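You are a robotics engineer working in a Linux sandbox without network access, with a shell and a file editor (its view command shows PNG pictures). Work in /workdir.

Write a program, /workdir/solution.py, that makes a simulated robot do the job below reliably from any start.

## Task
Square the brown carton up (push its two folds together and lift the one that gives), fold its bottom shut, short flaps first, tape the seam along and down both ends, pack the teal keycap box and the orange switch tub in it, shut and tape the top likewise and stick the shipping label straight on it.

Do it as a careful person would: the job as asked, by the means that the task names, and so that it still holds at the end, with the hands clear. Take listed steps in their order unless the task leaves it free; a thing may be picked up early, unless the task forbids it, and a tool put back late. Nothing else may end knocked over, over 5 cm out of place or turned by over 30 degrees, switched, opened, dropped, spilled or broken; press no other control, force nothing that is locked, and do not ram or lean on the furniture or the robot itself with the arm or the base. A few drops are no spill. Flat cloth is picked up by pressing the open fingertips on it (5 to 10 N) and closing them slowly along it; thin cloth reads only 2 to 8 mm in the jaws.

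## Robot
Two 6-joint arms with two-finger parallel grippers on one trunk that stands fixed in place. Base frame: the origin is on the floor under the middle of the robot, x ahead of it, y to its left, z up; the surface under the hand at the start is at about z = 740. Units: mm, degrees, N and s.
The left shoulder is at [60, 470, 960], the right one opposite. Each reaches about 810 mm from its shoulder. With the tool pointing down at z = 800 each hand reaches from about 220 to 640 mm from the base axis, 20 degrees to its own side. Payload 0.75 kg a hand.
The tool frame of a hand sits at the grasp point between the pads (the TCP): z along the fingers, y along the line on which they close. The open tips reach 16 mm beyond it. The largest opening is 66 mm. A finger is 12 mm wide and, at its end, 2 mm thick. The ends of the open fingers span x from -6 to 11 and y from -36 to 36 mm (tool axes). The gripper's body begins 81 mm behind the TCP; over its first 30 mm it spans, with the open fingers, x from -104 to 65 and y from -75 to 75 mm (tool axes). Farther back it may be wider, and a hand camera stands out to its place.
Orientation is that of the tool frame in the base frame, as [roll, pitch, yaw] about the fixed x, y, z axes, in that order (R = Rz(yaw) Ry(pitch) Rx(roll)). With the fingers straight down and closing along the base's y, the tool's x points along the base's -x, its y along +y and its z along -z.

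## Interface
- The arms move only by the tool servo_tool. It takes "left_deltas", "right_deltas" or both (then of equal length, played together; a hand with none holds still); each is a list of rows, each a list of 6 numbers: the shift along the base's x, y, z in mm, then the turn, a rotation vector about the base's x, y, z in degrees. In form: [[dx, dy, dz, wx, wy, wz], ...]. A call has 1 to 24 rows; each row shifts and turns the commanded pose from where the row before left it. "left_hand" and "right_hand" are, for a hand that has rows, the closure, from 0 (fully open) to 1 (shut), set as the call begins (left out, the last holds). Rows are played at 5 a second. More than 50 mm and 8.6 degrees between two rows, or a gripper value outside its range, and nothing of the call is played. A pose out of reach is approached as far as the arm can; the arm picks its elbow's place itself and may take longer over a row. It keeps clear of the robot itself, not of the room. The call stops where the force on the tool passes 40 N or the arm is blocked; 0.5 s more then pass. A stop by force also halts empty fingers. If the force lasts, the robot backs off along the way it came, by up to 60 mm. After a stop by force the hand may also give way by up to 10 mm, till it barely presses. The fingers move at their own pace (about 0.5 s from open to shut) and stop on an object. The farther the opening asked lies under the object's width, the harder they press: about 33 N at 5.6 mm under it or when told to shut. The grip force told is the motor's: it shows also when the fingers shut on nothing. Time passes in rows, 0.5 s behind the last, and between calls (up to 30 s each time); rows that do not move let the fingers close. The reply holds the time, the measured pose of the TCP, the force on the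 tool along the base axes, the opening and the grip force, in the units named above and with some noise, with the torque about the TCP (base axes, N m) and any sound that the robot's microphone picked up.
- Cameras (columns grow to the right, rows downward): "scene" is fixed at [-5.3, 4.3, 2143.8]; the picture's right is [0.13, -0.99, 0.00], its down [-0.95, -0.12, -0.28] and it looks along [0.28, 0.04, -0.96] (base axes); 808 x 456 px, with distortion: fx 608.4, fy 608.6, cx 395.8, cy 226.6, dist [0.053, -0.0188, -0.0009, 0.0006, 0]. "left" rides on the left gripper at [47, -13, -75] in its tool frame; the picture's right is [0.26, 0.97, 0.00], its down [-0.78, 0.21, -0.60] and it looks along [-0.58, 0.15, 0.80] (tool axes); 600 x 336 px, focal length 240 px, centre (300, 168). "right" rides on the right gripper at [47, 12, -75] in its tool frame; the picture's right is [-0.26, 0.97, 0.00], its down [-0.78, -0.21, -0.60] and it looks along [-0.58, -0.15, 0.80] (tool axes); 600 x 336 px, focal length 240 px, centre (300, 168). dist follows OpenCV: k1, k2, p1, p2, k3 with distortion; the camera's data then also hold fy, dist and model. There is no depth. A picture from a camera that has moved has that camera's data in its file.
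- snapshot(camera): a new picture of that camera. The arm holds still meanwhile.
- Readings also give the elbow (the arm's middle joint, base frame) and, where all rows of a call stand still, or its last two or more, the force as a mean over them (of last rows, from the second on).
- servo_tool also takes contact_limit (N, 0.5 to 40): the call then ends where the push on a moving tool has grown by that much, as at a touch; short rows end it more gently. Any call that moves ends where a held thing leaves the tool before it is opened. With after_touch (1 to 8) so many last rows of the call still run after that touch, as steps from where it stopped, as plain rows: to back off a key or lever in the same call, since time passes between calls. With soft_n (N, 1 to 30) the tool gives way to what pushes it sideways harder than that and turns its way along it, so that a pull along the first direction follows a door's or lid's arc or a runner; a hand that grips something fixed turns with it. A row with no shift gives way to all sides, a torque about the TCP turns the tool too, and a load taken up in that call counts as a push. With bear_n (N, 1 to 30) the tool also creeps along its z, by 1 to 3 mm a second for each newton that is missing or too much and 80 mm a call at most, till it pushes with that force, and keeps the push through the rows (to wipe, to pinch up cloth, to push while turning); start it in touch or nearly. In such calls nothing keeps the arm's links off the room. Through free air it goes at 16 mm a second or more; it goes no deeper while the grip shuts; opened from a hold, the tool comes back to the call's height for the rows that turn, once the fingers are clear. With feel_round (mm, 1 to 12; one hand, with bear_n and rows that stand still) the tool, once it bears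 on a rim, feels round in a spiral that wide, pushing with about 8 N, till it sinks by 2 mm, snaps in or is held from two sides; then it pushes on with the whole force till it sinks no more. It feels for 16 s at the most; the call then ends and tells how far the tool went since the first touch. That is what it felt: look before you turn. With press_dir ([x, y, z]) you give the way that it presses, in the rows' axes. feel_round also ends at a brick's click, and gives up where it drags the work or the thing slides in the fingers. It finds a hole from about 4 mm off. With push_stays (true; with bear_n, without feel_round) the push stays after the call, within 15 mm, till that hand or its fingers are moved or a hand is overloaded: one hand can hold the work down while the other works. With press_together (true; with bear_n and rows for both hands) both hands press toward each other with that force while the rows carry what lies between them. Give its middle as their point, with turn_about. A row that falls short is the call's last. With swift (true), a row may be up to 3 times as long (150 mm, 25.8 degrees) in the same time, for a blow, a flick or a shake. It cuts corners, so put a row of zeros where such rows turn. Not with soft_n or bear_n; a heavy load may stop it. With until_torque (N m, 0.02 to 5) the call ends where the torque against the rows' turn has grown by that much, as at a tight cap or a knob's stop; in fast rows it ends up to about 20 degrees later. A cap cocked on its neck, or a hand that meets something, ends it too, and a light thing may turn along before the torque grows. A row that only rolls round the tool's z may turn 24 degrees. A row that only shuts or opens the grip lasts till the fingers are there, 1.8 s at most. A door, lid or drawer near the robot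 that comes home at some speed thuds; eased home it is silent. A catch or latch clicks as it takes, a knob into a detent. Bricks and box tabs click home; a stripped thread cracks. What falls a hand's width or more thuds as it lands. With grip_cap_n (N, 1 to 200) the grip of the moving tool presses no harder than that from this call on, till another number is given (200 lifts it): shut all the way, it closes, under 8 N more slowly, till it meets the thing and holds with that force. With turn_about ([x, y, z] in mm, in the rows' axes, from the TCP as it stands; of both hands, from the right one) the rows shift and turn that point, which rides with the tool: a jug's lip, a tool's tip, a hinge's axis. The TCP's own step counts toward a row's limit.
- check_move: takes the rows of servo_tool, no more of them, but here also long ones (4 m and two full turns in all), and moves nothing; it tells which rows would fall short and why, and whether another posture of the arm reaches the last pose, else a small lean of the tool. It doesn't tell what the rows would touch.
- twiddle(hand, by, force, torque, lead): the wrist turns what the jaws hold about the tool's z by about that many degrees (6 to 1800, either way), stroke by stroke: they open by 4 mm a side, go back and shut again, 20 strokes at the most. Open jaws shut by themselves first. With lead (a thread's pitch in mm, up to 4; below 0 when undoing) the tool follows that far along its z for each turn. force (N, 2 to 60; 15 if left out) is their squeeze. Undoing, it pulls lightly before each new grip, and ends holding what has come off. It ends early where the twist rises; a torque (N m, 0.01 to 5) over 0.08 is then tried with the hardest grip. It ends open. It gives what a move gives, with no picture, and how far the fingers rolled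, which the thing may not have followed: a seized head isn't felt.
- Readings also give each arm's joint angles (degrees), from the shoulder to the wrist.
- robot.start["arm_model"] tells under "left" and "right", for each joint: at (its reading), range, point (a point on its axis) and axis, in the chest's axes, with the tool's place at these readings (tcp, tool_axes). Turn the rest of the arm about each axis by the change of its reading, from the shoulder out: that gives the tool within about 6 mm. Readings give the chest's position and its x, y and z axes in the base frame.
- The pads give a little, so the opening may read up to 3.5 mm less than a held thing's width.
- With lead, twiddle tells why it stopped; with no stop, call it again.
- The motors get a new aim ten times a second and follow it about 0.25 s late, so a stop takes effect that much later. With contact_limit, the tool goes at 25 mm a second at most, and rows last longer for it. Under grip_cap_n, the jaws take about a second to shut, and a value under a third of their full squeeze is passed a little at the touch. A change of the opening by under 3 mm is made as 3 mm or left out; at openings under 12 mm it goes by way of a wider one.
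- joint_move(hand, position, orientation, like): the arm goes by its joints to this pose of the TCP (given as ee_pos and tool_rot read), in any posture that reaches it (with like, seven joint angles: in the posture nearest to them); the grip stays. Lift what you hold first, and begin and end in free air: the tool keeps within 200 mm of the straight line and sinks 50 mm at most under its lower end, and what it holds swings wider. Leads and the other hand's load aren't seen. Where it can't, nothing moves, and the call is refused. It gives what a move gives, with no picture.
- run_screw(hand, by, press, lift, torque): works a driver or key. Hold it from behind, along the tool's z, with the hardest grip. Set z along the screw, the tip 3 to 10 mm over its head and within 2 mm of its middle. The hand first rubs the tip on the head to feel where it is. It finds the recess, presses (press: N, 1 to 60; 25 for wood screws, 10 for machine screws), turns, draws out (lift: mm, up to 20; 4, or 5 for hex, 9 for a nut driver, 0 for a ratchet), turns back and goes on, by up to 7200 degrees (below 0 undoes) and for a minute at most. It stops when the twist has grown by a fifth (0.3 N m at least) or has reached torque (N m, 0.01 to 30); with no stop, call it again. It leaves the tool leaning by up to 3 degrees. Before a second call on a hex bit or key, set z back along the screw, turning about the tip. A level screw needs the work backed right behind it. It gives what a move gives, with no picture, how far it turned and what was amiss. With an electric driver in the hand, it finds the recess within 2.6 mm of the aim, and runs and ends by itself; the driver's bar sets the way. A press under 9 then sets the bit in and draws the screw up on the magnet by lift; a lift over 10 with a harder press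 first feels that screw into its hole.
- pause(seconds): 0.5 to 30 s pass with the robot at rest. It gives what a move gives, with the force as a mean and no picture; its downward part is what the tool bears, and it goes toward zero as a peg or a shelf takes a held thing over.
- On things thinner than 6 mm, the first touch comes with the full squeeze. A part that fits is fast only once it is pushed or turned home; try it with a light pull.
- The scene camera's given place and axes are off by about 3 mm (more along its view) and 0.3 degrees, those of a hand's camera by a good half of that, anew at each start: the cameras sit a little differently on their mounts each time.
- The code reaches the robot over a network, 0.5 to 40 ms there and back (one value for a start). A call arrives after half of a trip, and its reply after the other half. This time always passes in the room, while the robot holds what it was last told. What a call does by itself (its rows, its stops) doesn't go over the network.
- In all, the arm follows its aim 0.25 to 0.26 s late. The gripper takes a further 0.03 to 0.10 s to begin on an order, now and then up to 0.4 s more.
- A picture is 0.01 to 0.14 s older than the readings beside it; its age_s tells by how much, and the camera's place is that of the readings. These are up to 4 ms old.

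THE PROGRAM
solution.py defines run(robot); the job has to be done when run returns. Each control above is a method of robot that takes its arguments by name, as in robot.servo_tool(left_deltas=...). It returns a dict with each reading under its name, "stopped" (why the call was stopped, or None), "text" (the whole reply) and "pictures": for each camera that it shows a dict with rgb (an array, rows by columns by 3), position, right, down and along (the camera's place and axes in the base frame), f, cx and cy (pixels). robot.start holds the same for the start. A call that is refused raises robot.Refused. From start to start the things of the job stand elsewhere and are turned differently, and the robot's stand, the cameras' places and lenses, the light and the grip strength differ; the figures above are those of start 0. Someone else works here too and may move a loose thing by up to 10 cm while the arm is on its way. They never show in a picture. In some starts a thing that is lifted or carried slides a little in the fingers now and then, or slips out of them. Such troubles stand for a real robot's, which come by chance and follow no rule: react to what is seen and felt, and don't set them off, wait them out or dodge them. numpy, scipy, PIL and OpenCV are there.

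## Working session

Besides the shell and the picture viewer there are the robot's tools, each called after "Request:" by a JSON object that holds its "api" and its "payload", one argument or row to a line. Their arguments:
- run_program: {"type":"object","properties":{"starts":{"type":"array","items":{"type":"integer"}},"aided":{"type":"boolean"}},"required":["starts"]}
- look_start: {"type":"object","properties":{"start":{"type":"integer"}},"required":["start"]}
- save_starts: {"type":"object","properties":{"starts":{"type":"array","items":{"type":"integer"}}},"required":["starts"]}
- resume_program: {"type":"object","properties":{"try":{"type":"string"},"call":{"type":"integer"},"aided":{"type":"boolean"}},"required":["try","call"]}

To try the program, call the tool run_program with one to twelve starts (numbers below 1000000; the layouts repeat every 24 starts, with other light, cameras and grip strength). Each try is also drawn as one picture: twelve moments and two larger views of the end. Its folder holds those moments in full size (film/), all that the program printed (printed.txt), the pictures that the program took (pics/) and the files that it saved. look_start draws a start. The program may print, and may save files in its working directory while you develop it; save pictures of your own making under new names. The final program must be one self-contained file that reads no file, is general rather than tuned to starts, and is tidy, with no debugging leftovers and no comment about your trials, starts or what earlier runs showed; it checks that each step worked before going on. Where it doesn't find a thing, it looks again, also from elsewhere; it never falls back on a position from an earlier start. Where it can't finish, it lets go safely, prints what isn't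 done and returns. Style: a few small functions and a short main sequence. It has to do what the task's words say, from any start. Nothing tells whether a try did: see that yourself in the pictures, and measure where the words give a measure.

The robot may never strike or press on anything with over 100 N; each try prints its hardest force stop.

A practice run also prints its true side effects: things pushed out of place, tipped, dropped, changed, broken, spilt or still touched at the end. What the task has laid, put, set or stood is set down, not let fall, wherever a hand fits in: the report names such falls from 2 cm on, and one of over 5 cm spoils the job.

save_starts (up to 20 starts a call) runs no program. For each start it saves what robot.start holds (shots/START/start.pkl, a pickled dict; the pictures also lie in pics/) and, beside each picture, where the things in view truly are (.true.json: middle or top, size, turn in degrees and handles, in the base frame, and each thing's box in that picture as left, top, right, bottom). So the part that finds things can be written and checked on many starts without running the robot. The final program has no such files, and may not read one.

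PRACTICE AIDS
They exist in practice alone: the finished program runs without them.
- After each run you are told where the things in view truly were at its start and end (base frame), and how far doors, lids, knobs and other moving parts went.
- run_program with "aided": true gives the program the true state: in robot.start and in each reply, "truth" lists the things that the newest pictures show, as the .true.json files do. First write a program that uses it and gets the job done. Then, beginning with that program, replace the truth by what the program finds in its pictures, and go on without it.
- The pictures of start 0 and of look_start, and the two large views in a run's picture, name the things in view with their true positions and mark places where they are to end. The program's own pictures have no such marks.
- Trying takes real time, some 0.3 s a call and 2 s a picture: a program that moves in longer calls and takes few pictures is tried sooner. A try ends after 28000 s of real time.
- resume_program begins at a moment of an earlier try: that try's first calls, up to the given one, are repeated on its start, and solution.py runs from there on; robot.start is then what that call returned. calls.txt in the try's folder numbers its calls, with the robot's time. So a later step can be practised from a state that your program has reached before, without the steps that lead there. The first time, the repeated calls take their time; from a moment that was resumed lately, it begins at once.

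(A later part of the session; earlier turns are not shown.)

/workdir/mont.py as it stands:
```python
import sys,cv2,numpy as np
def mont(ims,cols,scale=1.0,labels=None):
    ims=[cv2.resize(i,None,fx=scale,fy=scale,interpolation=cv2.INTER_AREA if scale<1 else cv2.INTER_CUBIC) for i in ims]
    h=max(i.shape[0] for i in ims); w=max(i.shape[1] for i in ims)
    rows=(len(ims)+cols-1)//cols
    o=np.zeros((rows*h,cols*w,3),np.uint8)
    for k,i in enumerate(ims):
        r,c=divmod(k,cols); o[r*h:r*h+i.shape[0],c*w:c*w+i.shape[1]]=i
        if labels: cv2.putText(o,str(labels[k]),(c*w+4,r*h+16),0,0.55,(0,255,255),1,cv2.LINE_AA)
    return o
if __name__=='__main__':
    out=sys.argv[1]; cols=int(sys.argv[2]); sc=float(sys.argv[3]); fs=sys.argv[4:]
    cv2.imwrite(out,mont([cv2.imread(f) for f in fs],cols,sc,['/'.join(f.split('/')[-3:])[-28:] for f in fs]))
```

```bash
cd /workdir; mkdir -p src; cat > src/a_geom.py <<'E'
import itertools

import cv2
import numpy as np
from scipy.optimize import least_squares, minimize
from scipy.spatial.transform import Rotation

TABLE = 740.0
UP = np.array([0.0, 0.0, 1.0])
SIDE = {"left": 1, "right": -1}
LIMITS = np.array([[-175, 175], [-104, 70], [2, 178], [-175, 175], [-105, 126], [-175, 175]])


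class Failed(Exception):
    """A step did not work."""


# ---------------------------------------------------------------- geometry

def vec(*values):
    return np.array(values, float)


def unit(v):
    v = np.asarray(v, float)
    return v / np.linalg.norm(v)


def sin(degrees):
    return np.sin(np.radians(degrees))


def cos(degrees):
    return np.cos(np.radians(degrees))


def heading(v):
    return np.degrees(np.arctan2(v[1], v[0]))


def wrap(degrees, period=360):
    return (degrees + period / 2) % period - period / 2


def rot_x(a):
    return np.array([[1, 0, 0], [0, cos(a), -sin(a)], [0, sin(a), cos(a)]])


def rot_y(a):
    return np.array([[cos(a), 0, sin(a)], [0, 1, 0], [-sin(a), 0, cos(a)]])


def rot_z(a):
    return np.array([[cos(a), -sin(a), 0], [sin(a), cos(a), 0], [0, 0, 1]])


def rot(vector):
    return Rotation.from_rotvec(np.array(vector, float), degrees=True).as_matrix()


def rotvec(matrix):
    return Rotation.from_matrix(matrix).as_rotvec(degrees=True)


def pose(position=(0, 0, 0), axes=np.eye(3)):
    T = np.eye(4)
    T[:3, :3], T[:3, 3] = axes, position
    return T


def inverse(T):
    return pose(-T[:3, :3].T @ T[:3, 3], T[:3, :3].T)


def apply(T, points):
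    return np.asarray(points, float) @ T[:3, :3].T + T[:3, 3]


def shifted(T, by):
    return pose(T[:3, 3] + by, T[:3, :3])


def aim(along, closing):
    """Tool axes with the fingers along one direction and closing near another."""
    z = unit(along)
    x = unit(np.cross(closing, z))
    return np.stack([x, np.cross(z, x), z], 1)


def difference(a, b):
    """The row that leads from pose a to pose b."""
    return np.r_[b[:3, 3] - a[:3, 3], rotvec(b[:3, :3] @ a[:3, :3].T)]


def stepped(T, row):
    return pose(T[:3, 3] + row[:3], rot(row[3:]) @ T[:3, :3])


# ---------------------------------------------------------------- the arms' kinematics

UPPER_ARM, FOREARM, HAND = vec(59.55, 0, 300), 300.0, 199.8


def shoulder(side):
    return vec(60, 470 * side, 960)


def chain(side, q):
    """Elbow, wrist and tool pose at the joint angles q."""
    R = rot_z(-side * q[0]) @ rot_y(q[1])
    elbow = shoulder(side) + R @ UPPER_ARM
    R = R @ rot_y(q[2])
    wrist = elbow + FOREARM * R[:, 2]
    R = R @ rot_z(-side * q[3]) @ rot_y(q[4]) @ rot_z(-side * q[5])
    return elbow, wrist, pose(wrist + HAND * R[:, 2], R)


def forward(side, q):
    return chain(side, q)[2]


def joints(side, T, near=None):
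    """Joint angles for a tool pose (the arm stretched toward it if it is too far)."""
    w = T[:3, 3] - HAND * T[:3, 2] - shoulder(side)
    upper = np.linalg.norm(UPPER_ARM)
    d = min(np.linalg.norm(w), upper + FOREARM - 1e-3)
    lean = heading((w[2], np.hypot(w[0], w[1])))
    at_shoulder = np.degrees(np.arccos((upper ** 2 + d * d - FOREARM ** 2) / (2 * upper * d)))
    at_wrist = np.degrees(np.arccos((FOREARM ** 2 + d * d - upper ** 2) / (2 * FOREARM * d)))
    q1 = lean - at_shoulder - heading(UPPER_ARM[::-2])
    M = (rot_z(heading(w)) @ rot_y(lean + at_wrist)).T @ T[:3, :3]
    bend = np.degrees(np.arccos(np.clip(M[2, 2], -1, 1)))
    q = vec(-side * heading(w), q1, lean + at_wrist - q1,
            -side * heading(M[:2, 2]), bend, -side * heading((-M[2, 0], M[2, 1])))
    if near is not None:
        flipped = np.r_[q[:3], wrap(q[3] + 180), -bend, wrap(q[5] + 180)]
        if np.abs(flipped - near).sum() < np.abs(q - near).sum():
            return flipped
    return q
E
cat > src/b_arm.py <<'E'


# ---------------------------------------------------------------- moving

class Arm:
    """One arm: its readings, its calibration and the pose last commanded."""

    def __init__(self, name, reply):
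        self.name, self.side = name, SIDE[name]
        self.offsets = np.zeros(6)
        self.mount = np.eye(4)
        self.read(reply)
        self.command = self.reading
        self.target = self.pose

    def read(self, reply):
        axes = Rotation.from_euler("xyz", reply[self.name + "_tool_rot"], degrees=True).as_matrix()
        self.reading = pose(reply[self.name + "_ee_pos"], axes)
        self.q = joints(self.side, self.reading, np.delete(reply[self.name + "_joint angles"], 2))
        self.force = np.array(reply[self.name + "_ft_force"])
        self.opening = reply[self.name + "_grip_width"]

    @property
    def pose(self):
        return forward(self.side, self.q + self.offsets)

    def as_read(self, T, near):
        """The joint readings at which the tool truly has the pose T."""
        return joints(self.side, T, near + self.offsets) - self.offsets


class Rig:
    """Both arms and the cameras. All poses given to it are true poses."""

    def __init__(self, robot):
        self.robot = robot
        self.left, self.right = Arm("left", robot.start), Arm("right", robot.start)
        self.arms = (self.left, self.right)
        self.reply = robot.start

    def call(self, rows, grips=None, **options):
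        for arm, arm_rows in rows.items():
            options[arm.name + "_deltas"] = np.round(arm_rows, 3).tolist()
        for arm, closure in (grips or {}).items():
            options[arm.name + "_hand"] = float(closure)
        self.reply = self.robot.servo_tool(**options)
        stopped = self.reply["stopped"]
        for arm in self.arms:
            arm.read(self.reply)
        for arm, arm_rows in rows.items():
            for row in arm_rows:
                arm.command = stepped(arm.command, np.asarray(row))
            if stopped or "bear_n" in options:
                arm.command, arm.target = arm.reading, arm.pose
        note(self, rows, options)  # DEV
        return stopped

    def play(self, commands, grips=None, **options):
        """Send lists of commanded poses, one pose a row. Returns why it stopped, if it did."""
        for first in range(0, len(next(iter(commands.values()))), 24):
            rows = {}
            for arm, poses in commands.items():
                part = [arm.command] + poses[first:first + 24]
                rows[arm] = [difference(a, b) for a, b in zip(part, part[1:])]
            stopped = self.call(rows, grips, **options)
            if stopped:
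                return stopped
        return None

    def follow(self, paths, step=30.0, turn=6.0, grips=None, by_joints=False, **options):
        """Lead the arms through their lists of poses, in straight lines or by their joints."""
        commands = {arm: [] for arm in paths}
        near = {arm: arm.q for arm in paths}
        for k in range(len(next(iter(paths.values())))):
            legs = {}
            for arm, path in paths.items():
                begin = commands[arm][-1] if commands[arm] else arm.command
                q0 = joints(arm.side, begin, near[arm])
                near[arm] = arm.as_read(path[k], q0 if not by_joints else vec(0, 0, 90, 0, 90, 0) + q0 * [1, 1, 0, 0, 0, 0])
                legs[arm] = leg(arm.side, begin, q0, near[arm], by_joints)
            count = max(rows_needed(f, step, turn) for f in legs.values())
            for arm, f in legs.items():
                commands[arm] += [f((i + 1) / count) for i in range(count)]
        for arm, path in paths.items():
            arm.target = path[-1]
        return self.play(commands, grips, **options)

    def move(self, targets, **options):
        return self.follow({arm: [T] for arm, T in targets.items()}, **options)

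    def settle(self, arms, within=1.2, tries=4):
        """Make up for sag and friction until the tools are at their targets."""
        for _ in range(tries):
            commands = {}
            for arm in arms:
                error = difference(arm.reading, forward(arm.side, arm.as_read(arm.target, arm.q)))
                if np.linalg.norm(error * [1, 1, 1, 1.5, 1.5, 1.5]) > within:
                    error /= max(1, np.linalg.norm(error[:3]) / 15, np.linalg.norm(error[3:]) / 4)
                    commands[arm] = [stepped(arm.command, error)]
            if not commands:
                return
            self.play(commands)

    def grip(self, openings, **options):
        """Set the fingers' openings (mm)."""
        self.call({arm: [np.zeros(6)] for arm in openings},
                  {arm: np.clip(1 - width / 66, 0, 1) for arm, width in openings.items()}, **options)


def leg(side, begin, q0, q1, by_joints):
    """A stretch of commanded poses as a function of the share that is done."""
    if by_joints:
        return lambda share: forward(side, q0 + (q1 - q0) * share)
    row = difference(begin, forward(side, q1))
    return lambda share: stepped(begin, row * share)


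def rows_needed(stretch, step, turn):
    poses = [stretch(i / 6) for i in range(7)]
    parts = np.array([difference(a, b) for a, b in zip(poses, poses[1:])])
    longest = max(np.linalg.norm(parts[:, :3], axis=1).max() / step,
                  np.linalg.norm(parts[:, 3:], axis=1).max() / turn)
    return max(1, int(np.ceil(6 * longest - 1e-6)))
E
cat > src/dev.py <<'E'

import pickle, os
np.set_printoptions(suppress=True, linewidth=200, precision=1)
TRACE = []
def log(*a):
    with open('log.txt', 'a') as f: print(*a, file=f)
def carton_state(rep):
    T = {t['name']: t for t in rep.get('truth', [])}
    s = ''
    if 'brown carton' in T:
        t = T['brown carton']; s += 'C%s y%d t%d ' % (np.array(t['centre'], int), t['yaw'], t['tilt'])
    for n, t in T.items():
        if 'now' in t: s += ''.join(w[0] for w in n.split()[2:]) + '=%d ' % t['now']
    return s
NCALL = [0]
def note(rig, rows, options):
    r = rig.reply
    s = 't%.1f n%d ' % (r['t'], len(next(iter(rows.values()))))
    for a in rows:
        s += '%s p%s e%s F%s w%.1f | ' % (a.name[0], a.pose[:3, 3].round(), difference(a.target, a.pose), a.force, a.opening)
    extra = [l for l in r['text'].split('\n') if not l.startswith(('left', 'right', 'chest', 't:', 'truth'))]
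    log(s, ('STOP ' + r['stopped']) if r['stopped'] else '', extra or '')
    TRACE.append(dict(t=r['t'], rows={a.name: np.array(v) for a, v in rows.items()}, opt={k: v for k, v in options.items() if 'deltas' not in k},
        cmd={a.name: a.command for a in rig.arms}, read={a.name: a.reading for a in rig.arms}, pose={a.name: a.pose for a in rig.arms}, rep={k: v for k, v in r.items() if k != 'pictures'}))
PICS = []
def snap(rig, cam, tag=''):
    r = rig.robot.snapshot(camera=cam); P = r['pictures'][cam]
    PICS.append(dict(cam=cam, tag=tag, P=P, pose={a.name: a.pose for a in rig.arms}, truth=r.get('truth')))
    log('snap', len(PICS) - 1, cam, tag, carton_state(r))
    return r
def dump():
    pickle.dump(dict(trace=TRACE, pics=PICS), open('dump.pkl', 'wb'))
def truth(rep): return {t['name']: t for t in rep['truth']}
CAL = {0: ([-0.75,-0.65,0.36,0.74,1.84,0.09], [0.13,0.07,-1.18,0.82,1.81,2.06]),
       3: ([-0.26,0.07,0.04,1.3,-1.27,-0.85], [-0.71,-0.06,-0.18,1.19,0.11,4.37]),
       13: ([0.02,0.3,-0.16,0.33,-0.19,-2.57], [0.09,0.53,-0.66,-0.86,1.12,2.95])}
def devrig(robot, s):
    rig = Rig(robot)
    rig.left.offsets, rig.right.offsets = map(np.array, CAL[s])
    for a in rig.arms: a.target = a.pose
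    return rig
def camlook(arm, eye, at, right):
    sg = arm.side
    C = np.stack([unit([sg*.26,.97,0]), unit([-.78,sg*.21,-.6]), unit([-.58,sg*.15,.8])], 1)
    z = unit(np.array(at, float) - eye); x = unit(np.array(right) - z * (z @ right))
    u, _, vt = np.linalg.svd(np.stack([x, np.cross(z, x), z], 1) @ C.T); R = u @ vt
    return pose(np.array(eye, float) - R @ [47, -13 * sg, -75], R)
def run(robot):
    try: main(robot)
    finally: dump()
E
cat > mk.sh <<'E'
#!/bin/bash
# mk.sh experiment.py : build a development solution.py
cd /workdir; cat src/[a-c]_*.py src/dev.py "$@" > solution.py; python3 -c "import solution"
E
chmod +x mk.sh; mkdir -p ex; cat > ex/gunlook.py <<'E'
def main(robot):
    rig=devrig(robot,13); L,R=rig.arms
    log(os.getcwd(), os.path.exists('/workdir/ba13.pkl'))
    G=pose([426,514,769],rot_z(10))
    g=lambda *p: apply(G,p); d=lambda *p: G[:3,:3]@p
    rig.move({L:pose([400,500,950],aim(-UP,[0,1,0]))},by_joints=True)
    for eye,at,right in [((120,-20,150),(120,-20,0),(0,1,0)),((141,-50,135),(141,-50,0),(0,1,0)),((150,-20,135),(141,-20,0),(0,1,0)),((20,0,200),(20,0,0),(0,1,0)),((-80,-10,170),(-80,-10,0),(0,1,0)),
        ((210,-30,130),(130,-30,0),(0,1,0)),((130,70,130),(130,-20,0),(1,0,0)),((160,90,90),(130,-20,0),(1,-.4,0)),((100,-130,120),(100,-30,0),(-1,0,0)),((20,-170,100),(20,-30,0),(-1,0,0)),((-80,-170,100),(-80,-30,0),(-1,0,0))]:
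        T=camlook(L,g(*eye),g(*at),d(*right))
        q=joints(1,T); log(q,T[:3,3])
        if q[2]<15 or T[2,3]<815: log('skip'); continue
        rig.move({L:shifted(L.target,[0,0,60])}); rig.move({L:shifted(T,[0,0,60])},by_joints=True)
        rig.move({L:T}); rig.settle([L]); snap(rig,'left')
E
./mk.sh ex/gunlook.py
```

```text
(no output)
```

Request:
{"api": "run_program", "payload": {
  "starts": [13],
  "aided": true
}}

```text
start 13: the program ran to its end; ended at 38 s after 36 calls; force stops 0; side effects: none; picture: runs/006_start13/film.png
truly, at the start (base frame, mm): teal keycap box middle [337.0, -137.0, 756.0], turned -83.0 degrees; brown carton inside top [373.0, 253.0, 818.0], turned -117.0 degrees; orange switch tub middle [558.0, 171.0, 771.0], turned 93.0 degrees; shipping label middle [427.0, -118.0, 815.0], turned -75.0 degrees; brown carton back top flap middle [416.0, 64.0, 751.0], turned to 0.0 degrees (shut 90.0, open 0.0); brown carton back wall middle [341.0, 102.0, 751.0], turned to 178.0 degrees (shut 90.0, open 0.0); label feeder middle [459.0, -110.0, 777.0], turned -75.0 degrees; brown carton back bottom flap middle [266.0, 139.0, 751.0], turned to 0.0 degrees (shut 90.0, open 0.0); brown carton front top flap middle [483.0, 198.0, 742.0], turned to 0.0 degrees (shut 90.0, open 0.0); brown carton left bottom flap middle [350.0, 298.0, 748.0], turned to 0.0 degrees (shut 90.0, open 0.0); blue tape gun middle [426.0, 514.0, 769.0], turned 10.0 degrees; brown carton left wall middle [422.0, 262.0, 748.0], turned to 2.0 degrees (shut 90.0, open 0.0); brown carton front bottom flap middle [333.0, 273.0, 742.0], turned to 0.0 degrees (shut 90.0, open 0.0); brown carton left top flap middle [493.0, 227.0, 748.0],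 turned to 0.0 degrees (shut 90.0, open 0.0)
truly, at the end (base frame, mm): teal keycap box middle [337.0, -137.0, 756.0], turned -83.0 degrees; brown carton inside top [373.0, 253.0, 818.0], turned -117.0 degrees; orange switch tub middle [558.0, 171.0, 771.0], turned 93.0 degrees; shipping label middle [427.0, -118.0, 815.0], turned -75.0 degrees; blue tape gun middle [426.0, 514.0, 769.0], turned 10.0 degrees; brown carton back top flap middle [416.0, 64.0, 751.0], turned to 0.0 degrees (shut 90.0, open 0.0); brown carton back wall middle [341.0, 102.0, 751.0], turned to 178.0 degrees (shut 90.0, open 0.0); label feeder middle [459.0, -110.0, 777.0], turned -75.0 degrees; brown carton left wall middle [422.0, 262.0, 748.0], turned to 2.0 degrees (shut 90.0, open 0.0); brown carton left top flap middle [493.0, 227.0, 748.0], turned to 0.0 degrees (shut 90.0, open 0.0); brown carton left bottom flap middle [350.0, 298.0, 748.0], turned to 0.0 degrees (shut 90.0, open 0.0); brown carton back bottom flap middle [266.0, 139.0, 751.0], turned to 0.0 degrees (shut 90.0, open 0.0); brown carton front top flap middle [483.0, 198.0, 742.0], turned to 0.0 degrees (shut 90.0, open 0.0); brown carton front bottom flap middle [333.0, 273.0, 742.0], turned to 0.0 degrees (shut 90.0, open 0.0); carton leaflet middle [772.0, 258.0, 873.0], turned -87.0 degrees
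truly, parts that move: brown carton back top flap turns from 90 (shut) to 0 (open) degrees: 0 at the start, 0 to 0 on the way, 0 at the end; brown carton back wall turns from 90 (shut) to 0 (open) degrees: 178 at the start, 178 to 178 on the way, 178 at the end; brown carton back bottom flap turns from 90 (shut) to 0 (open) degrees: 0 at the start, 0 to 0 on the way, 0 at the end; brown carton front top flap turns from 90 (shut) to 0 (open) degrees: 0 at the start, 0 to 0 on the way, 0 at the end; brown carton left bottom flap turns from 90 (shut) to 0 (open) degrees: 0 at the start, 0 to 0 on the way, 0 at the end; brown carton left wall turns from 90 (shut) to 0 (open) degrees: 2 at the start, 2 to 2 on the way, 2 at the end; brown carton front bottom flap turns from 90 (shut) to 0 (open) degrees: 0 at the start, 0 to 0 on the way, 0 at the end; brown carton left top flap turns from 90 (shut) to 0 (open) degrees: 0 at the start, 0 to 0 on the way, 0 at the end
```

```bash
cd /workdir; cut -c1-150 runs/006_start13/log.txt | head -24; python3 mont.py v/a.png 3 1.05 $(ls runs/006_start13/pics/*.png | grep -v 000_)
```

```text
/workdir/runs/006_start13 True
t1.8 n6 l p[398. 500. 955.] e[-1.5 -0.2  5.3 -0.4 -0.6  0. ] F[ 1.3 -0.3  2. ] w65.9 |   
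[ -6.2  71.3  20.5   2.6 124.8 -10.4] [541.9 514.8 829.7]
t2.7 n2 l p[ 397.  500. 1003.] e[-3.3 -0.5 -6.9 -0.7  0.9 -0.2] F[ 0.3 -0.3 -3.3] w65.9 |   
t5.0 n9 l p[539. 510. 910.] e[-3.2 -5.2 20.   0.9 -4.   1.1] F[-14.5  -2.8  -0.8] w65.9 |   
t5.9 n2 l p[543. 511. 855.] e[ 0.7 -3.8 25.3  0.7 -4.6  1.1] F[ 1.6 -0.6  3.1] w65.9 |   
t6.6 n1 l p[541. 513. 837.] e[-0.8 -1.6  6.9  0.4 -1.4  0.3] F[-14.9  -1.2   1.3] w65.9 |   
t7.3 n1 l p[542. 514. 830.] e[-0.1 -0.7  0.5  0.2  0.   0.1] F[-12.4  -2.1   1.4] w65.9 |   
snap 0 left  C[408 236 742] y-117 t0 btf=0 bw=178 bbf=0 lw=2 lbf=0 ltf=0 ftf=0 fbf=0 
[ -3.6  77.3  11.4   4.7 127.7  -6.9] [567.8 488.9 814.7]
skip
[ -6.4  78.   11.4   2.9 131.  -10.3] [565.6 518.9 815.3]
skip
[ -7.7  37.2  77.1   1.3 102.4 -12.8] [439.9 517.1 879.7]
t8.4 n3 l p[537. 512. 901.] e[-5.  -2.3 11.2  0.5 -3.3  0.6] F[13.7  1.3 -1.4] w65.9 |   
t10.2 n6 l p[442. 513. 958.] e[ 1.6 -4.3 18.1  0.8 -3.5  1.1] F[ 9.9  0.4 -0.1] w65.9 |   
t11.1 n2 l p[441. 513. 909.] e[ 0.7 -3.6 29.5  1.  -5.   1.2] F[0.7 0.6 2.4] w65.9 |   
t11.9 n1 l p[438. 515. 890.] e[-2.3 -2.5 10.4  0.3 -2.1  0.3] F[-7.8 -2.   0.9] w65.9 |   
t12.6 n1 l p[440. 517. 879.] e[-0.3 -0.2 -0.5 -0.2  0.1  0.1] F[-7.9 -1.8  0.3] w65.9 |   
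snap 1 left  btf=0 bw=178 bbf=0 lbf=0 lw=2 fbf=0 ltf=0 ftf=0 
[ -5.7  24.4 107.1   2.4  85.2 -11.7] [343.2 489.9 849.7]
t13.7 n3 l p[438. 516. 955.] e[-1.6 -0.6 14.8  0.5 -2.9  0.7] F[ 0.9  1.6 -3.1] w65.9 |   
t15.0 n4 l p[344. 491. 932.] e[ 1.   0.8 22.4  0.8 -3.8  0.8] F[ 6.2  1.  -1.4] w65.9 |   
t15.9 n2 l p[343. 490. 878.] e[ 0.3  0.2 28.1  1.  -5.   1.3] F[1.  0.5 2.4] w65.9 |   
```

View /workdir/v/a.png

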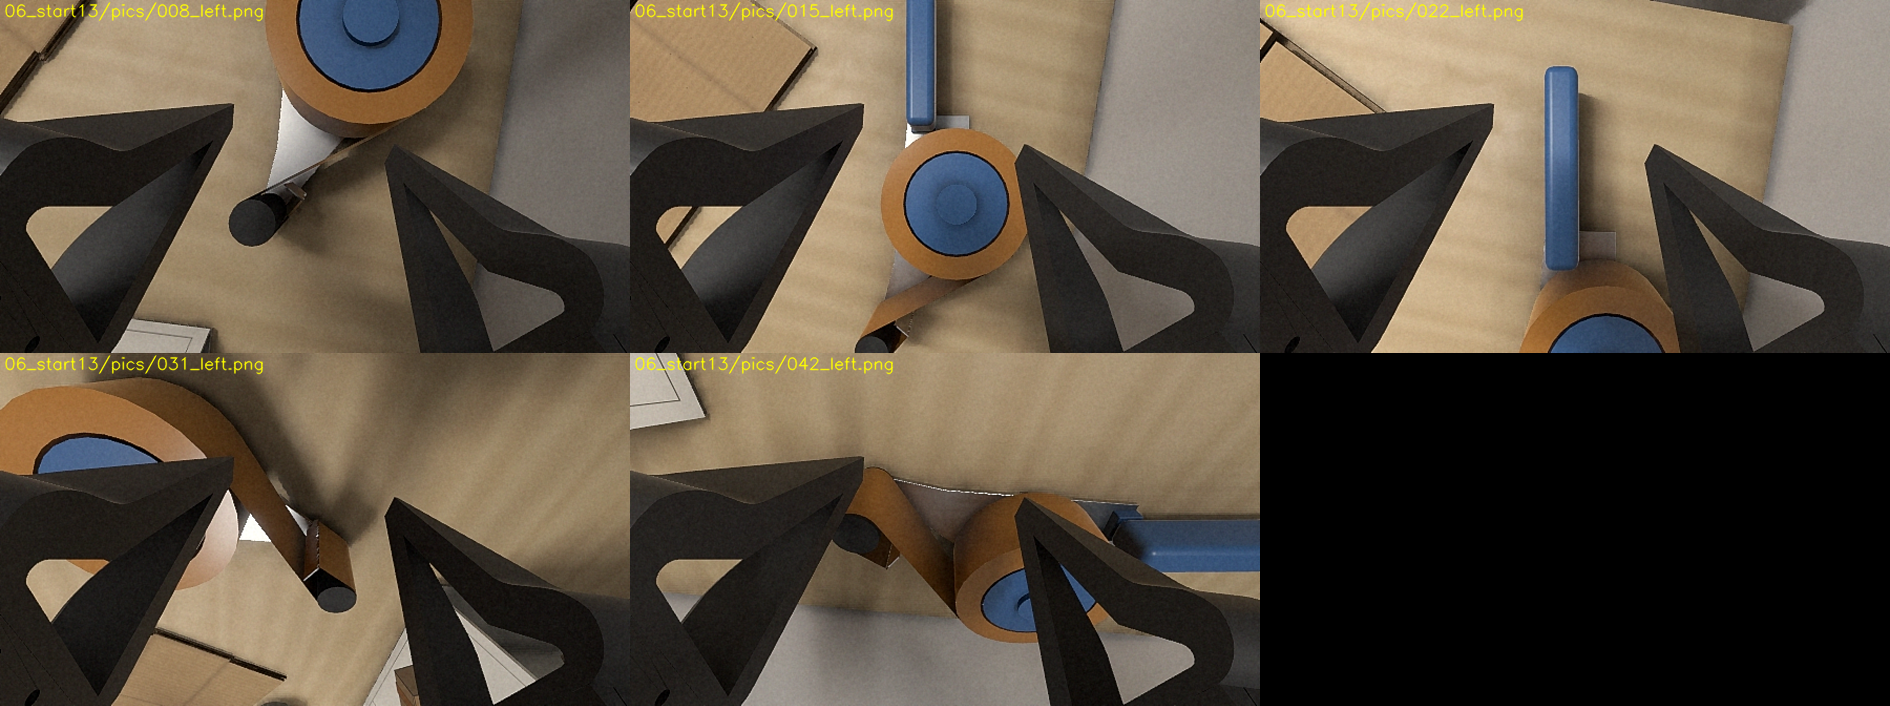

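```bash
cd /workdir; cat > an.py <<'E'
import sys,pickle,glob,cv2,numpy as np
exec(open('/workdir/src/a_geom.py').read())
np.set_printoptions(suppress=True, linewidth=200, precision=1)
from mont import mont
def campose(P):
    u,_,vt=np.linalg.svd(np.stack([P['right'],P['down'],P['along']],1)); return pose(P['position'],u@vt)
def proj(P,T,X):
    c=apply(inverse(T),X); z=np.maximum(c[...,2],1e-3); x=c[...,0]/z; y=c[...,1]/z
    if 'dist' in P:
        k1,k2,p1,p2,k3=P['dist']; r=np.minimum(x*x+y*y,2); g=1+k1*r+k2*r*r+k3*r**3
        x,y=x*g+2*p1*x*y+p2*(r+2*x*x),y*g+p1*(r+2*y*y)+2*p2*x*y
    return np.stack([x*P['f']+P['cx'],y*P.get('fy',P['f'])+P['cy']],-1)
def rect(P,T,F,x0,x1,y0,y1,z,res,grid=10):
    xs=np.arange(x0,x1,res); ys=np.arange(y1,y0,-res)
    X=np.stack(list(np.meshgrid(xs,ys))+[np.full((len(ys),len(xs)),float(z))],-1)
    uv=proj(P,T,apply(F,X)).astype(np.float32)
    im=cv2.remap(P['rgb'][...,::-1],uv[...,0],uv[...,1],cv2.INTER_CUBIC); im=(255*(im/255.)**.6).astype(np.uint8)
    if grid:
        for x in range(int(np.ceil(x0/grid))*grid,x1,grid):
            for y in range(int(np.ceil(y0/grid))*grid,y1,grid): cv2.circle(im,(int((x-x0)/res),int((y1-y)/res)),1,(0,255,0),-1)
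            if x%(2*grid)==0: cv2.putText(im,str(x),(int((x-x0)/res)-8,12),0,.4,(0,0,255))
        for y in range(int(np.ceil(y0/grid))*grid,y1,grid):
            if y%(2*grid)==0: cv2.putText(im,str(y),(0,int((y1-y)/res)+4),0,.4,(0,0,255))
    return im
def last(n=1): return sorted(glob.glob('/workdir/runs/*'))[-n]
def load(d=None): return pickle.load(open((d or last())+'/dump.pkl','rb'))
E
python3 - <<'E'
from an import *
D=load(); st=pickle.load(open('shots/13/start.pkl','rb'))
T0=pose(st['left_ee_pos'],Rotation.from_euler('xyz',st['left_tool_rot'],degrees=True).as_matrix())
M=inverse(T0)@campose(st['pictures']['left'])@np.eye(4); M[:3,3]+=[3.15,.29,-2.29]
G=pose([426,514,740],rot_z(10)); o=[]
for k,z,box in [(0,55,(70,170,-80,10)),(3,55,(70,170,-80,10)),(4,55,(70,170,-80,10)),(1,55,(-60,160,-80,80)),(2,45,(-170,50,-80,80))]:
    p=D['pics'][k]; o.append(rect(p['P'],p['pose']['left']@M,G,*box,z,(box[1]-box[0])/620))
cv2.imwrite('v/a.png',mont(o,3))
E
```

```text
(no output)
```

View /workdir/v/a.png

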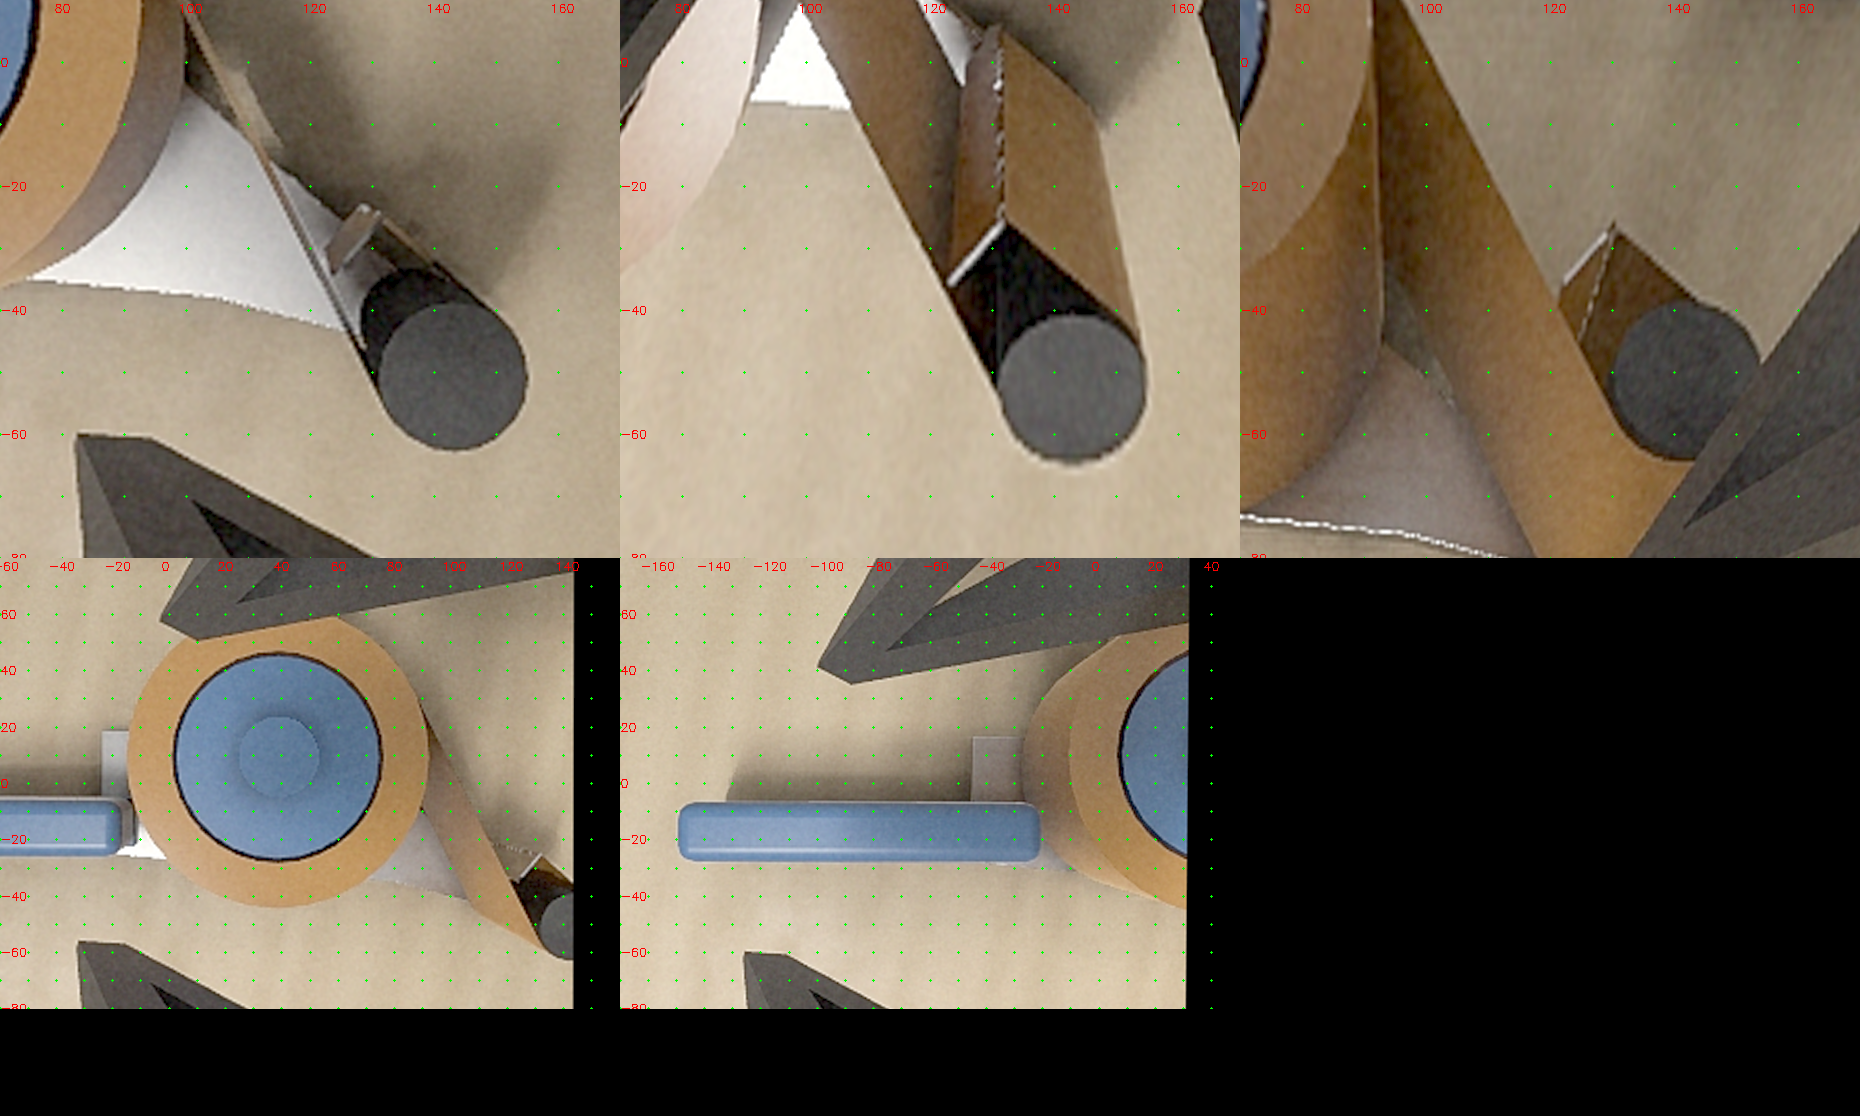

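```bash
cd /workdir; python3 - <<'E'
from an import *
o=[]
for s in range(24):
    st=pickle.load(open(f'shots/{s}/start.pkl','rb')); P=st['pictures']['scene']
    im=rect(P,campose(P),pose([0,0,0],rot_z(-90)),-700,600,100,900,740,4.1,grid=0)
    f=lambda x,y:(int((700-y)/4.1),int((900-x)/4.1))
    for x in range(200,900,100):
        for y in range(-500,700,100): cv2.circle(im,f(x,y),2 if (y==0 or x==400) else 1,(0,0,255),-1)
    o.append(im)
cv2.imwrite('v/a.png',mont(o,6,labels=range(24)))
E
```

```text
(no output)
```

View /workdir/v/a.png

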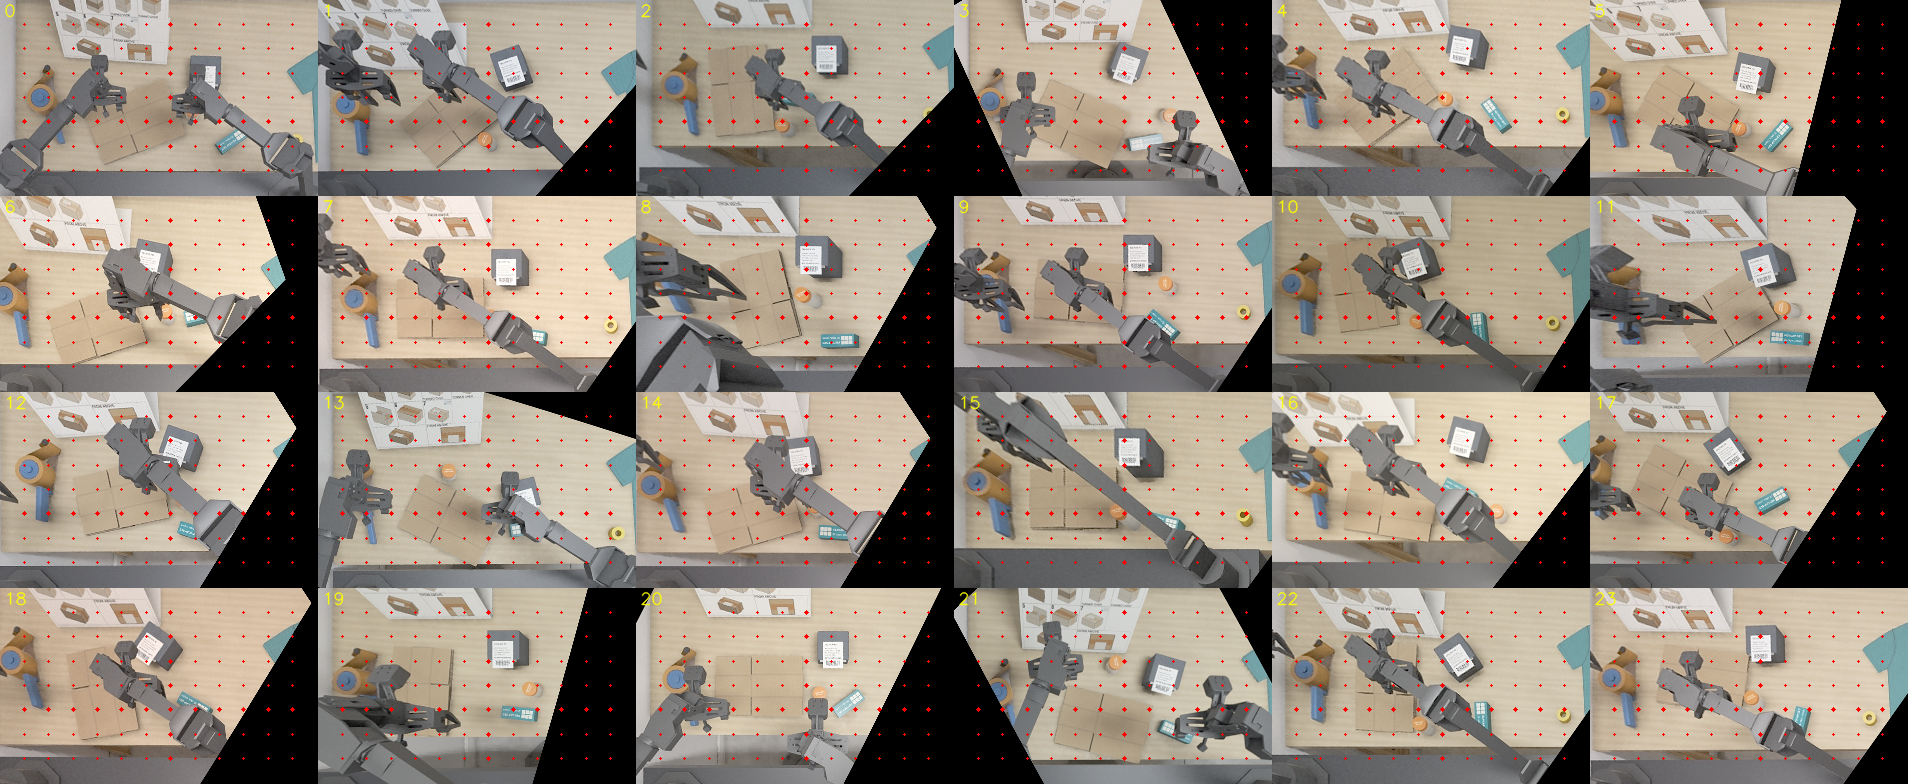

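```bash
cd /workdir; cat > src/c_cam.py <<'E'


# ---------------------------------------------------------------- pictures

class View:
    """A picture and the pose of the camera that took it."""

    def __init__(self, data, arm=None, q=None):
        u, _, vt = np.linalg.svd(np.stack([data["right"], data["down"], data["along"]], 1))
        self.given = self.pose = pose(data["position"], u @ vt)
        self.rgb = np.ascontiguousarray(data["rgb"])
        self.focal = vec(data["f"], data.get("fy", data["f"]))
        self.centre = vec(data["cx"], data["cy"])
        self.dist = np.array(data.get("dist", np.zeros(5)), float)
        self.arm, self.q = arm, q

    def place(self, offsets, mount):
        """The camera's pose under a calibration of its arm (if it has one) and its mount."""
        if self.arm is None:
            return self.given @ mount
        on_tool = inverse(forward(self.arm.side, self.q)) @ self.given
        return forward(self.arm.side, self.q + offsets) @ on_tool @ mount

    def project(self, points):
        c = apply(inverse(self.pose), points)
        depth = np.maximum(c[..., 2], 1e-3)
        x, y = c[..., 0] / depth, c[..., 1] / depth
        k1, k2, p1, p2, k3 = self.dist
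        r = np.minimum(x * x + y * y, 2)
        gain = 1 + r * (k1 + r * (k2 + r * k3))
        bent = [x * gain + 2 * p1 * x * y + p2 * (r + 2 * x * x), y * gain + p1 * (r + 2 * y * y) + 2 * p2 * x * y]
        return np.stack(bent, -1) * self.focal + self.centre

    def rays(self, pixels):
        """Unit rays through pixels, in the camera's axes."""
        flat = ((np.reshape(pixels, (-1, 2)) - self.centre) / self.focal).reshape(-1, 1, 2)
        flat = cv2.undistortPoints(flat, np.eye(3), self.dist).reshape(-1, 2)
        rays = np.c_[flat, np.ones(len(flat))]
        return rays / np.linalg.norm(rays, axis=1, keepdims=True)

    def sample(self, image, points):
        """The image's values where a grid of points shows; zero outside the picture."""
        pixels = np.clip(self.project(points), -1e4, 1e4).astype(np.float32)
        return cv2.remap(image, pixels[..., 0], pixels[..., 1], cv2.INTER_LINEAR)


def grid(low, high, height, cell):
    """Points of a level rectangle, x along the columns and y along the rows."""
    x, y = np.meshgrid(np.arange(low[0], high[0], cell), np.arange(low[1], high[1], cell))
    return np.stack([x, y, np.full_like(x, height, dtype=float)], -1)


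# ---------------------------------------------------------------- calibration

PRINTED_LEVELS = TABLE + vec(32, 62, 75)  # the printed tops of the keycap box, the tub and the label
ARM_SPREAD = vec(.5, .5, .7, 1.5, 1.5, 2.5, 1.3, 1.3, 1.0, .17, .17, .17)
SCENE_SPREAD = vec(2.5, 2.5, 4, .25, .25, .25)


def features(view):
    """Rays, rough places and descriptors of the marks that a view shows on the table."""
    low, height = vec(200, -450), TABLE + 40
    points = grid(low, (850, 650), height, 1.0)
    gray = cv2.cvtColor(view.rgb, cv2.COLOR_RGB2GRAY)
    seen = cv2.erode(view.sample(np.ones_like(gray), points), np.ones((9, 9), np.uint8))
    sift = cv2.SIFT_create(contrastThreshold=0.015, enable_precise_upscale=True)
    top = view.sample(gray, points)
    marks = list({mark.pt: mark for mark in sift.detect(top, seen)}.values())
    for mark in marks:
        mark.angle = 0
    marks, descriptors = sift.compute(top, marks)
    if len(marks) < 2:
        return None
    places = np.c_[np.array([mark.pt for mark in marks]) + low, np.full(len(marks), height)]
    return view.rays(view.project(places)), places, descriptors


def matches(views):
    """For each mark that two views share: the views' numbers and their rays to it."""
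    found, pairs = [features(view) for view in views], []
    for i, j in itertools.combinations(range(len(views)), 2):
        if found[i] is None or found[j] is None:
            continue
        (rays_i, at_i, text_i), (rays_j, at_j, text_j) = found[i], found[j]
        for best, second in cv2.BFMatcher().knnMatch(text_i, text_j, k=2):
            a, b = best.queryIdx, best.trainIdx
            if best.distance < min(0.7 * second.distance, 220) and np.linalg.norm(at_i[a] - at_j[b]) < 120:
                pairs.append((i, j, rays_i[a], rays_j[b]))
    if len(pairs) < 150:
        raise Failed("the cameras show too little to calibrate the arms")
    return [np.array(column) for column in zip(*pairs)]


def meeting(poses, i, j, rays_i, rays_j):
    """How far pairs of rays miss (pixels), at what height they meet, and pixels per mm of that height."""
    a = np.einsum("nij,nj->ni", poses[i, :3, :3], rays_i)
    b = np.einsum("nij,nj->ni", poses[j, :3, :3], rays_j)
    base = poses[j, :3, 3] - poses[i, :3, 3]
    across_a, across_b = np.cross(base, a), np.cross(base, b)
    miss = 240 * (across_a * b).sum(1) / np.sqrt((across_a ** 2 + across_b ** 2).sum(1) + 1e-9)
    c = (a * b).sum(1)
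    far = ((base * a).sum(1) - c * (base * b).sum(1)) / (1 - c * c + 1e-6)
    return miss, poses[i, 2, 3] + far * a[:, 2], 120 * np.sqrt(np.maximum(1 - c * c, 0)) / np.maximum(far, 100)


def soft(errors, scale):
    """Residuals that count outliers little."""
    return np.sign(errors) * np.sqrt(np.log1p((errors / scale) ** 2))


def adjust(views):
    """Joint offsets and camera mounts under which the views agree; also the share of marks that do."""
    pairs = matches(views)
    spread = np.r_[ARM_SPREAD, ARM_SPREAD, SCENE_SPREAD]

    def split(x):
        parts = {"left": x[:12], "right": x[12:24], "scene": np.r_[np.zeros(6), x[24:]]}
        return {name: (part[:6], pose(part[6:9], rot(part[9:]))) for name, part in parts.items()}

    def meet(x):
        found = split(x)
        return meeting(np.array([v.place(*found[v.arm.name if v.arm else "scene"]) for v in views]), *pairs)

    def errors(x, scale, levels, printed):
        miss, height, gain = meet(x)
        return np.r_[soft(miss, scale), soft(((height - levels) * gain)[printed], scale), x / spread * 3]

    x = np.zeros(len(spread))
    for scale, band in ((20, 0), (5, 0), (1.5, 0), (1, 6), (0.5, 3)):
        miss, height, _ = meet(x)
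        levels = PRINTED_LEVELS[np.abs(height[:, None] - PRINTED_LEVELS).argmin(1)]
        printed = (np.abs(height - levels) < band) & (np.abs(miss) < 1.5)
        x = least_squares(errors, x, args=(scale, levels, printed), x_scale=spread, max_nfev=15).x
    return split(x), np.mean(np.abs(meet(x)[0]) < 1.5)
E
cat > t_cal.py <<'E'
import sys,pickle,time
exec(open('src/a_geom.py').read()+open('src/b_arm.py').read()+open('src/c_cam.py').read())
np.set_printoptions(suppress=True, linewidth=200, precision=2)
def mkviews(s):
    log=pickle.load(open(f'runs/005_start{s}/log.pkl','rb')); st=pickle.load(open(f'shots/{s}/start.pkl','rb'))
    A={h:Arm(h,st) for h in SIDE}; V=[]
    for c,r in log:
        v=View(r['pictures'][c])
        if c!='scene':
            M=inverse(A[c].reading)@View(st['pictures'][c]).given
            v.arm=A[c]; v.q=joints(SIDE[c],v.given@inverse(M))
        V.append(v)
    return V
def cmp(a,b):
    for h in SIDE:
        s=SIDE[h]; E=[]
        for p in [(400,100,800),(400,0,950),(350,200*s,780),(500,0,820)]:
            for z in [(0.3,-.5*s,-1),(.6,-.8*s,-.3)]:
                q=joints(s,pose(p,aim(z,[0,1,0]))); E.append(difference(forward(s,q+a[h][0]),forward(s,q+b[h][0])))
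        print('   ',h,np.abs(E).max(0),end='')
    print()
if __name__=='__main__':
  F=features; C={}
  features=lambda v: C[id(v)] if id(v) in C else C.setdefault(id(v),F(v))
  keep=[]
  for s in (0,3,13):
    V=mkviews(s); keep.append(V); t=time.time(); full,ok=adjust(V); print(s,ok,time.time()-t)
    for k,v in full.items(): print(' ',k,v[0],v[1][:3,3],rotvec(v[1][:3,:3]))
    rng=np.random.default_rng(0)
    for n in (5,5,8,8,8):
        idx=[0]+list(1+rng.permutation(26)[:n])+list(27+rng.permutation(26)[:n])
        r,ok=adjust([V[i] for i in idx]); print('  n',n,round(ok,2),end=''); cmp(full,r)
E
time python3 t_cal.py
```

```text
0 0.8320192189232475 43.734732151031494
  left [-0.65  0.08 -0.08  0.73  1.58  0.09] [-1.03 -0.06  0.46] [-0.04 -0.05 -0.02]
  right [ 0.01  0.69 -1.12  0.79  1.72  2.05] [ 0.49 -0.76  2.27] [ 0.16 -0.05 -0.04]
  scene [0. 0. 0. 0. 0. 0.] [-0.72  0.81 -0.84] [-0.19 -0.21 -0.39]
  n 5 0.8    left [2.02 1.67 2.9  0.55 0.46 0.45]    right [3.53 3.06 3.07 0.57 0.62 0.28]
  n 5 0.75    left [3.61 5.9  4.52 0.64 0.48 0.54]    right [2.42 5.24 3.35 1.19 0.7  0.33]
  n 8 0.83    left [0.25 0.53 0.21 0.07 0.05 0.02]    right [1.54 1.45 0.38 0.1  0.08 0.17]
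  n 8 0.86    left [0.95 0.72 1.6  0.33 0.14 0.21]    right [1.67 2.77 1.58 0.21 0.1  0.33]
  n 8 0.82    left [0.17 0.78 0.67 0.15 0.17 0.19]    right [1.37 1.19 0.38 0.05 0.08 0.13]
3 0.8483706590159723 45.80680751800537
  left [-0.3   0.14 -0.    1.26 -1.28 -0.88] [1.51 3.04 0.26] [-0.11 -0.02 -0.04]
  right [-0.72  0.24 -0.24  1.18  0.13  4.31] [ 0.92 -1.48 -0.63] [-0.33  0.03  0.03]
  scene [0. 0. 0. 0. 0. 0.] [-1.72  0.52  0.9 ] [-0.1  -0.3   0.27]
  n 5 0.82    left [1.7  1.27 1.45 0.39 0.37 0.38]    right [2.89 1.03 1.54 0.45 0.2  0.34]
  n 5 0.74    left [2.53 1.68 1.11 0.3  0.54 0.26]    right [1.89 1.92 1.62 0.48 0.21 0.19]
  n 8 0.87    left [0.7  0.24 0.74 0.09 0.09 0.06]    right [0.78 0.39 0.3  0.05 0.06 0.06]
  n 8 0.86    left [0.22 0.28 0.83 0.12 0.05 0.03]    right [0.2  0.13 0.45 0.05 0.06 0.07]
  n 8 0.85    left [0.9  0.9  0.59 0.07 0.16 0.1 ]    right [1.65 1.12 0.63 0.16 0.17 0.14]
13 0.7250079239302694 49.264567375183105
  left [ 0.04  0.29 -0.11  0.39 -0.2  -2.6 ] [ 1.37 -1.24 -2.67] [ 0.   -0.01 -0.01]
  right [ 0.08  0.44 -0.31 -0.86  1.1   2.94] [0.84 0.46 0.28] [-0.07 -0.01 -0.  ]
  scene [0. 0. 0. 0. 0. 0.] [-1.72  0.85  4.54] [-0.19 -0.25  0.47]
  n 5 0.8    left [0.99 1.08 3.32 0.68 0.36 0.37]    right [1.12 1.41 1.8  0.38 0.17 0.11]
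  n 5 0.6    left [1.08 1.9  1.47 0.17 0.35 0.33]    right [0.49 0.52 0.15 0.14 0.08 0.12]
  n 8 0.77    left [1.02 0.99 1.42 0.08 0.12 0.1 ]    right [0.96 0.68 0.23 0.12 0.05 0.16]
  n 8 0.71    left [0.5  1.33 1.32 0.21 0.13 0.18]    right [1.06 1.12 0.81 0.1  0.05 0.17]
  n 8 0.73    left [0.91 0.59 1.54 0.23 0.15 0.07]    right [0.47 0.33 0.25 0.1  0.06 0.09]
real	3m14.182s
user	4m28.315s
sys	0m9.015s
```

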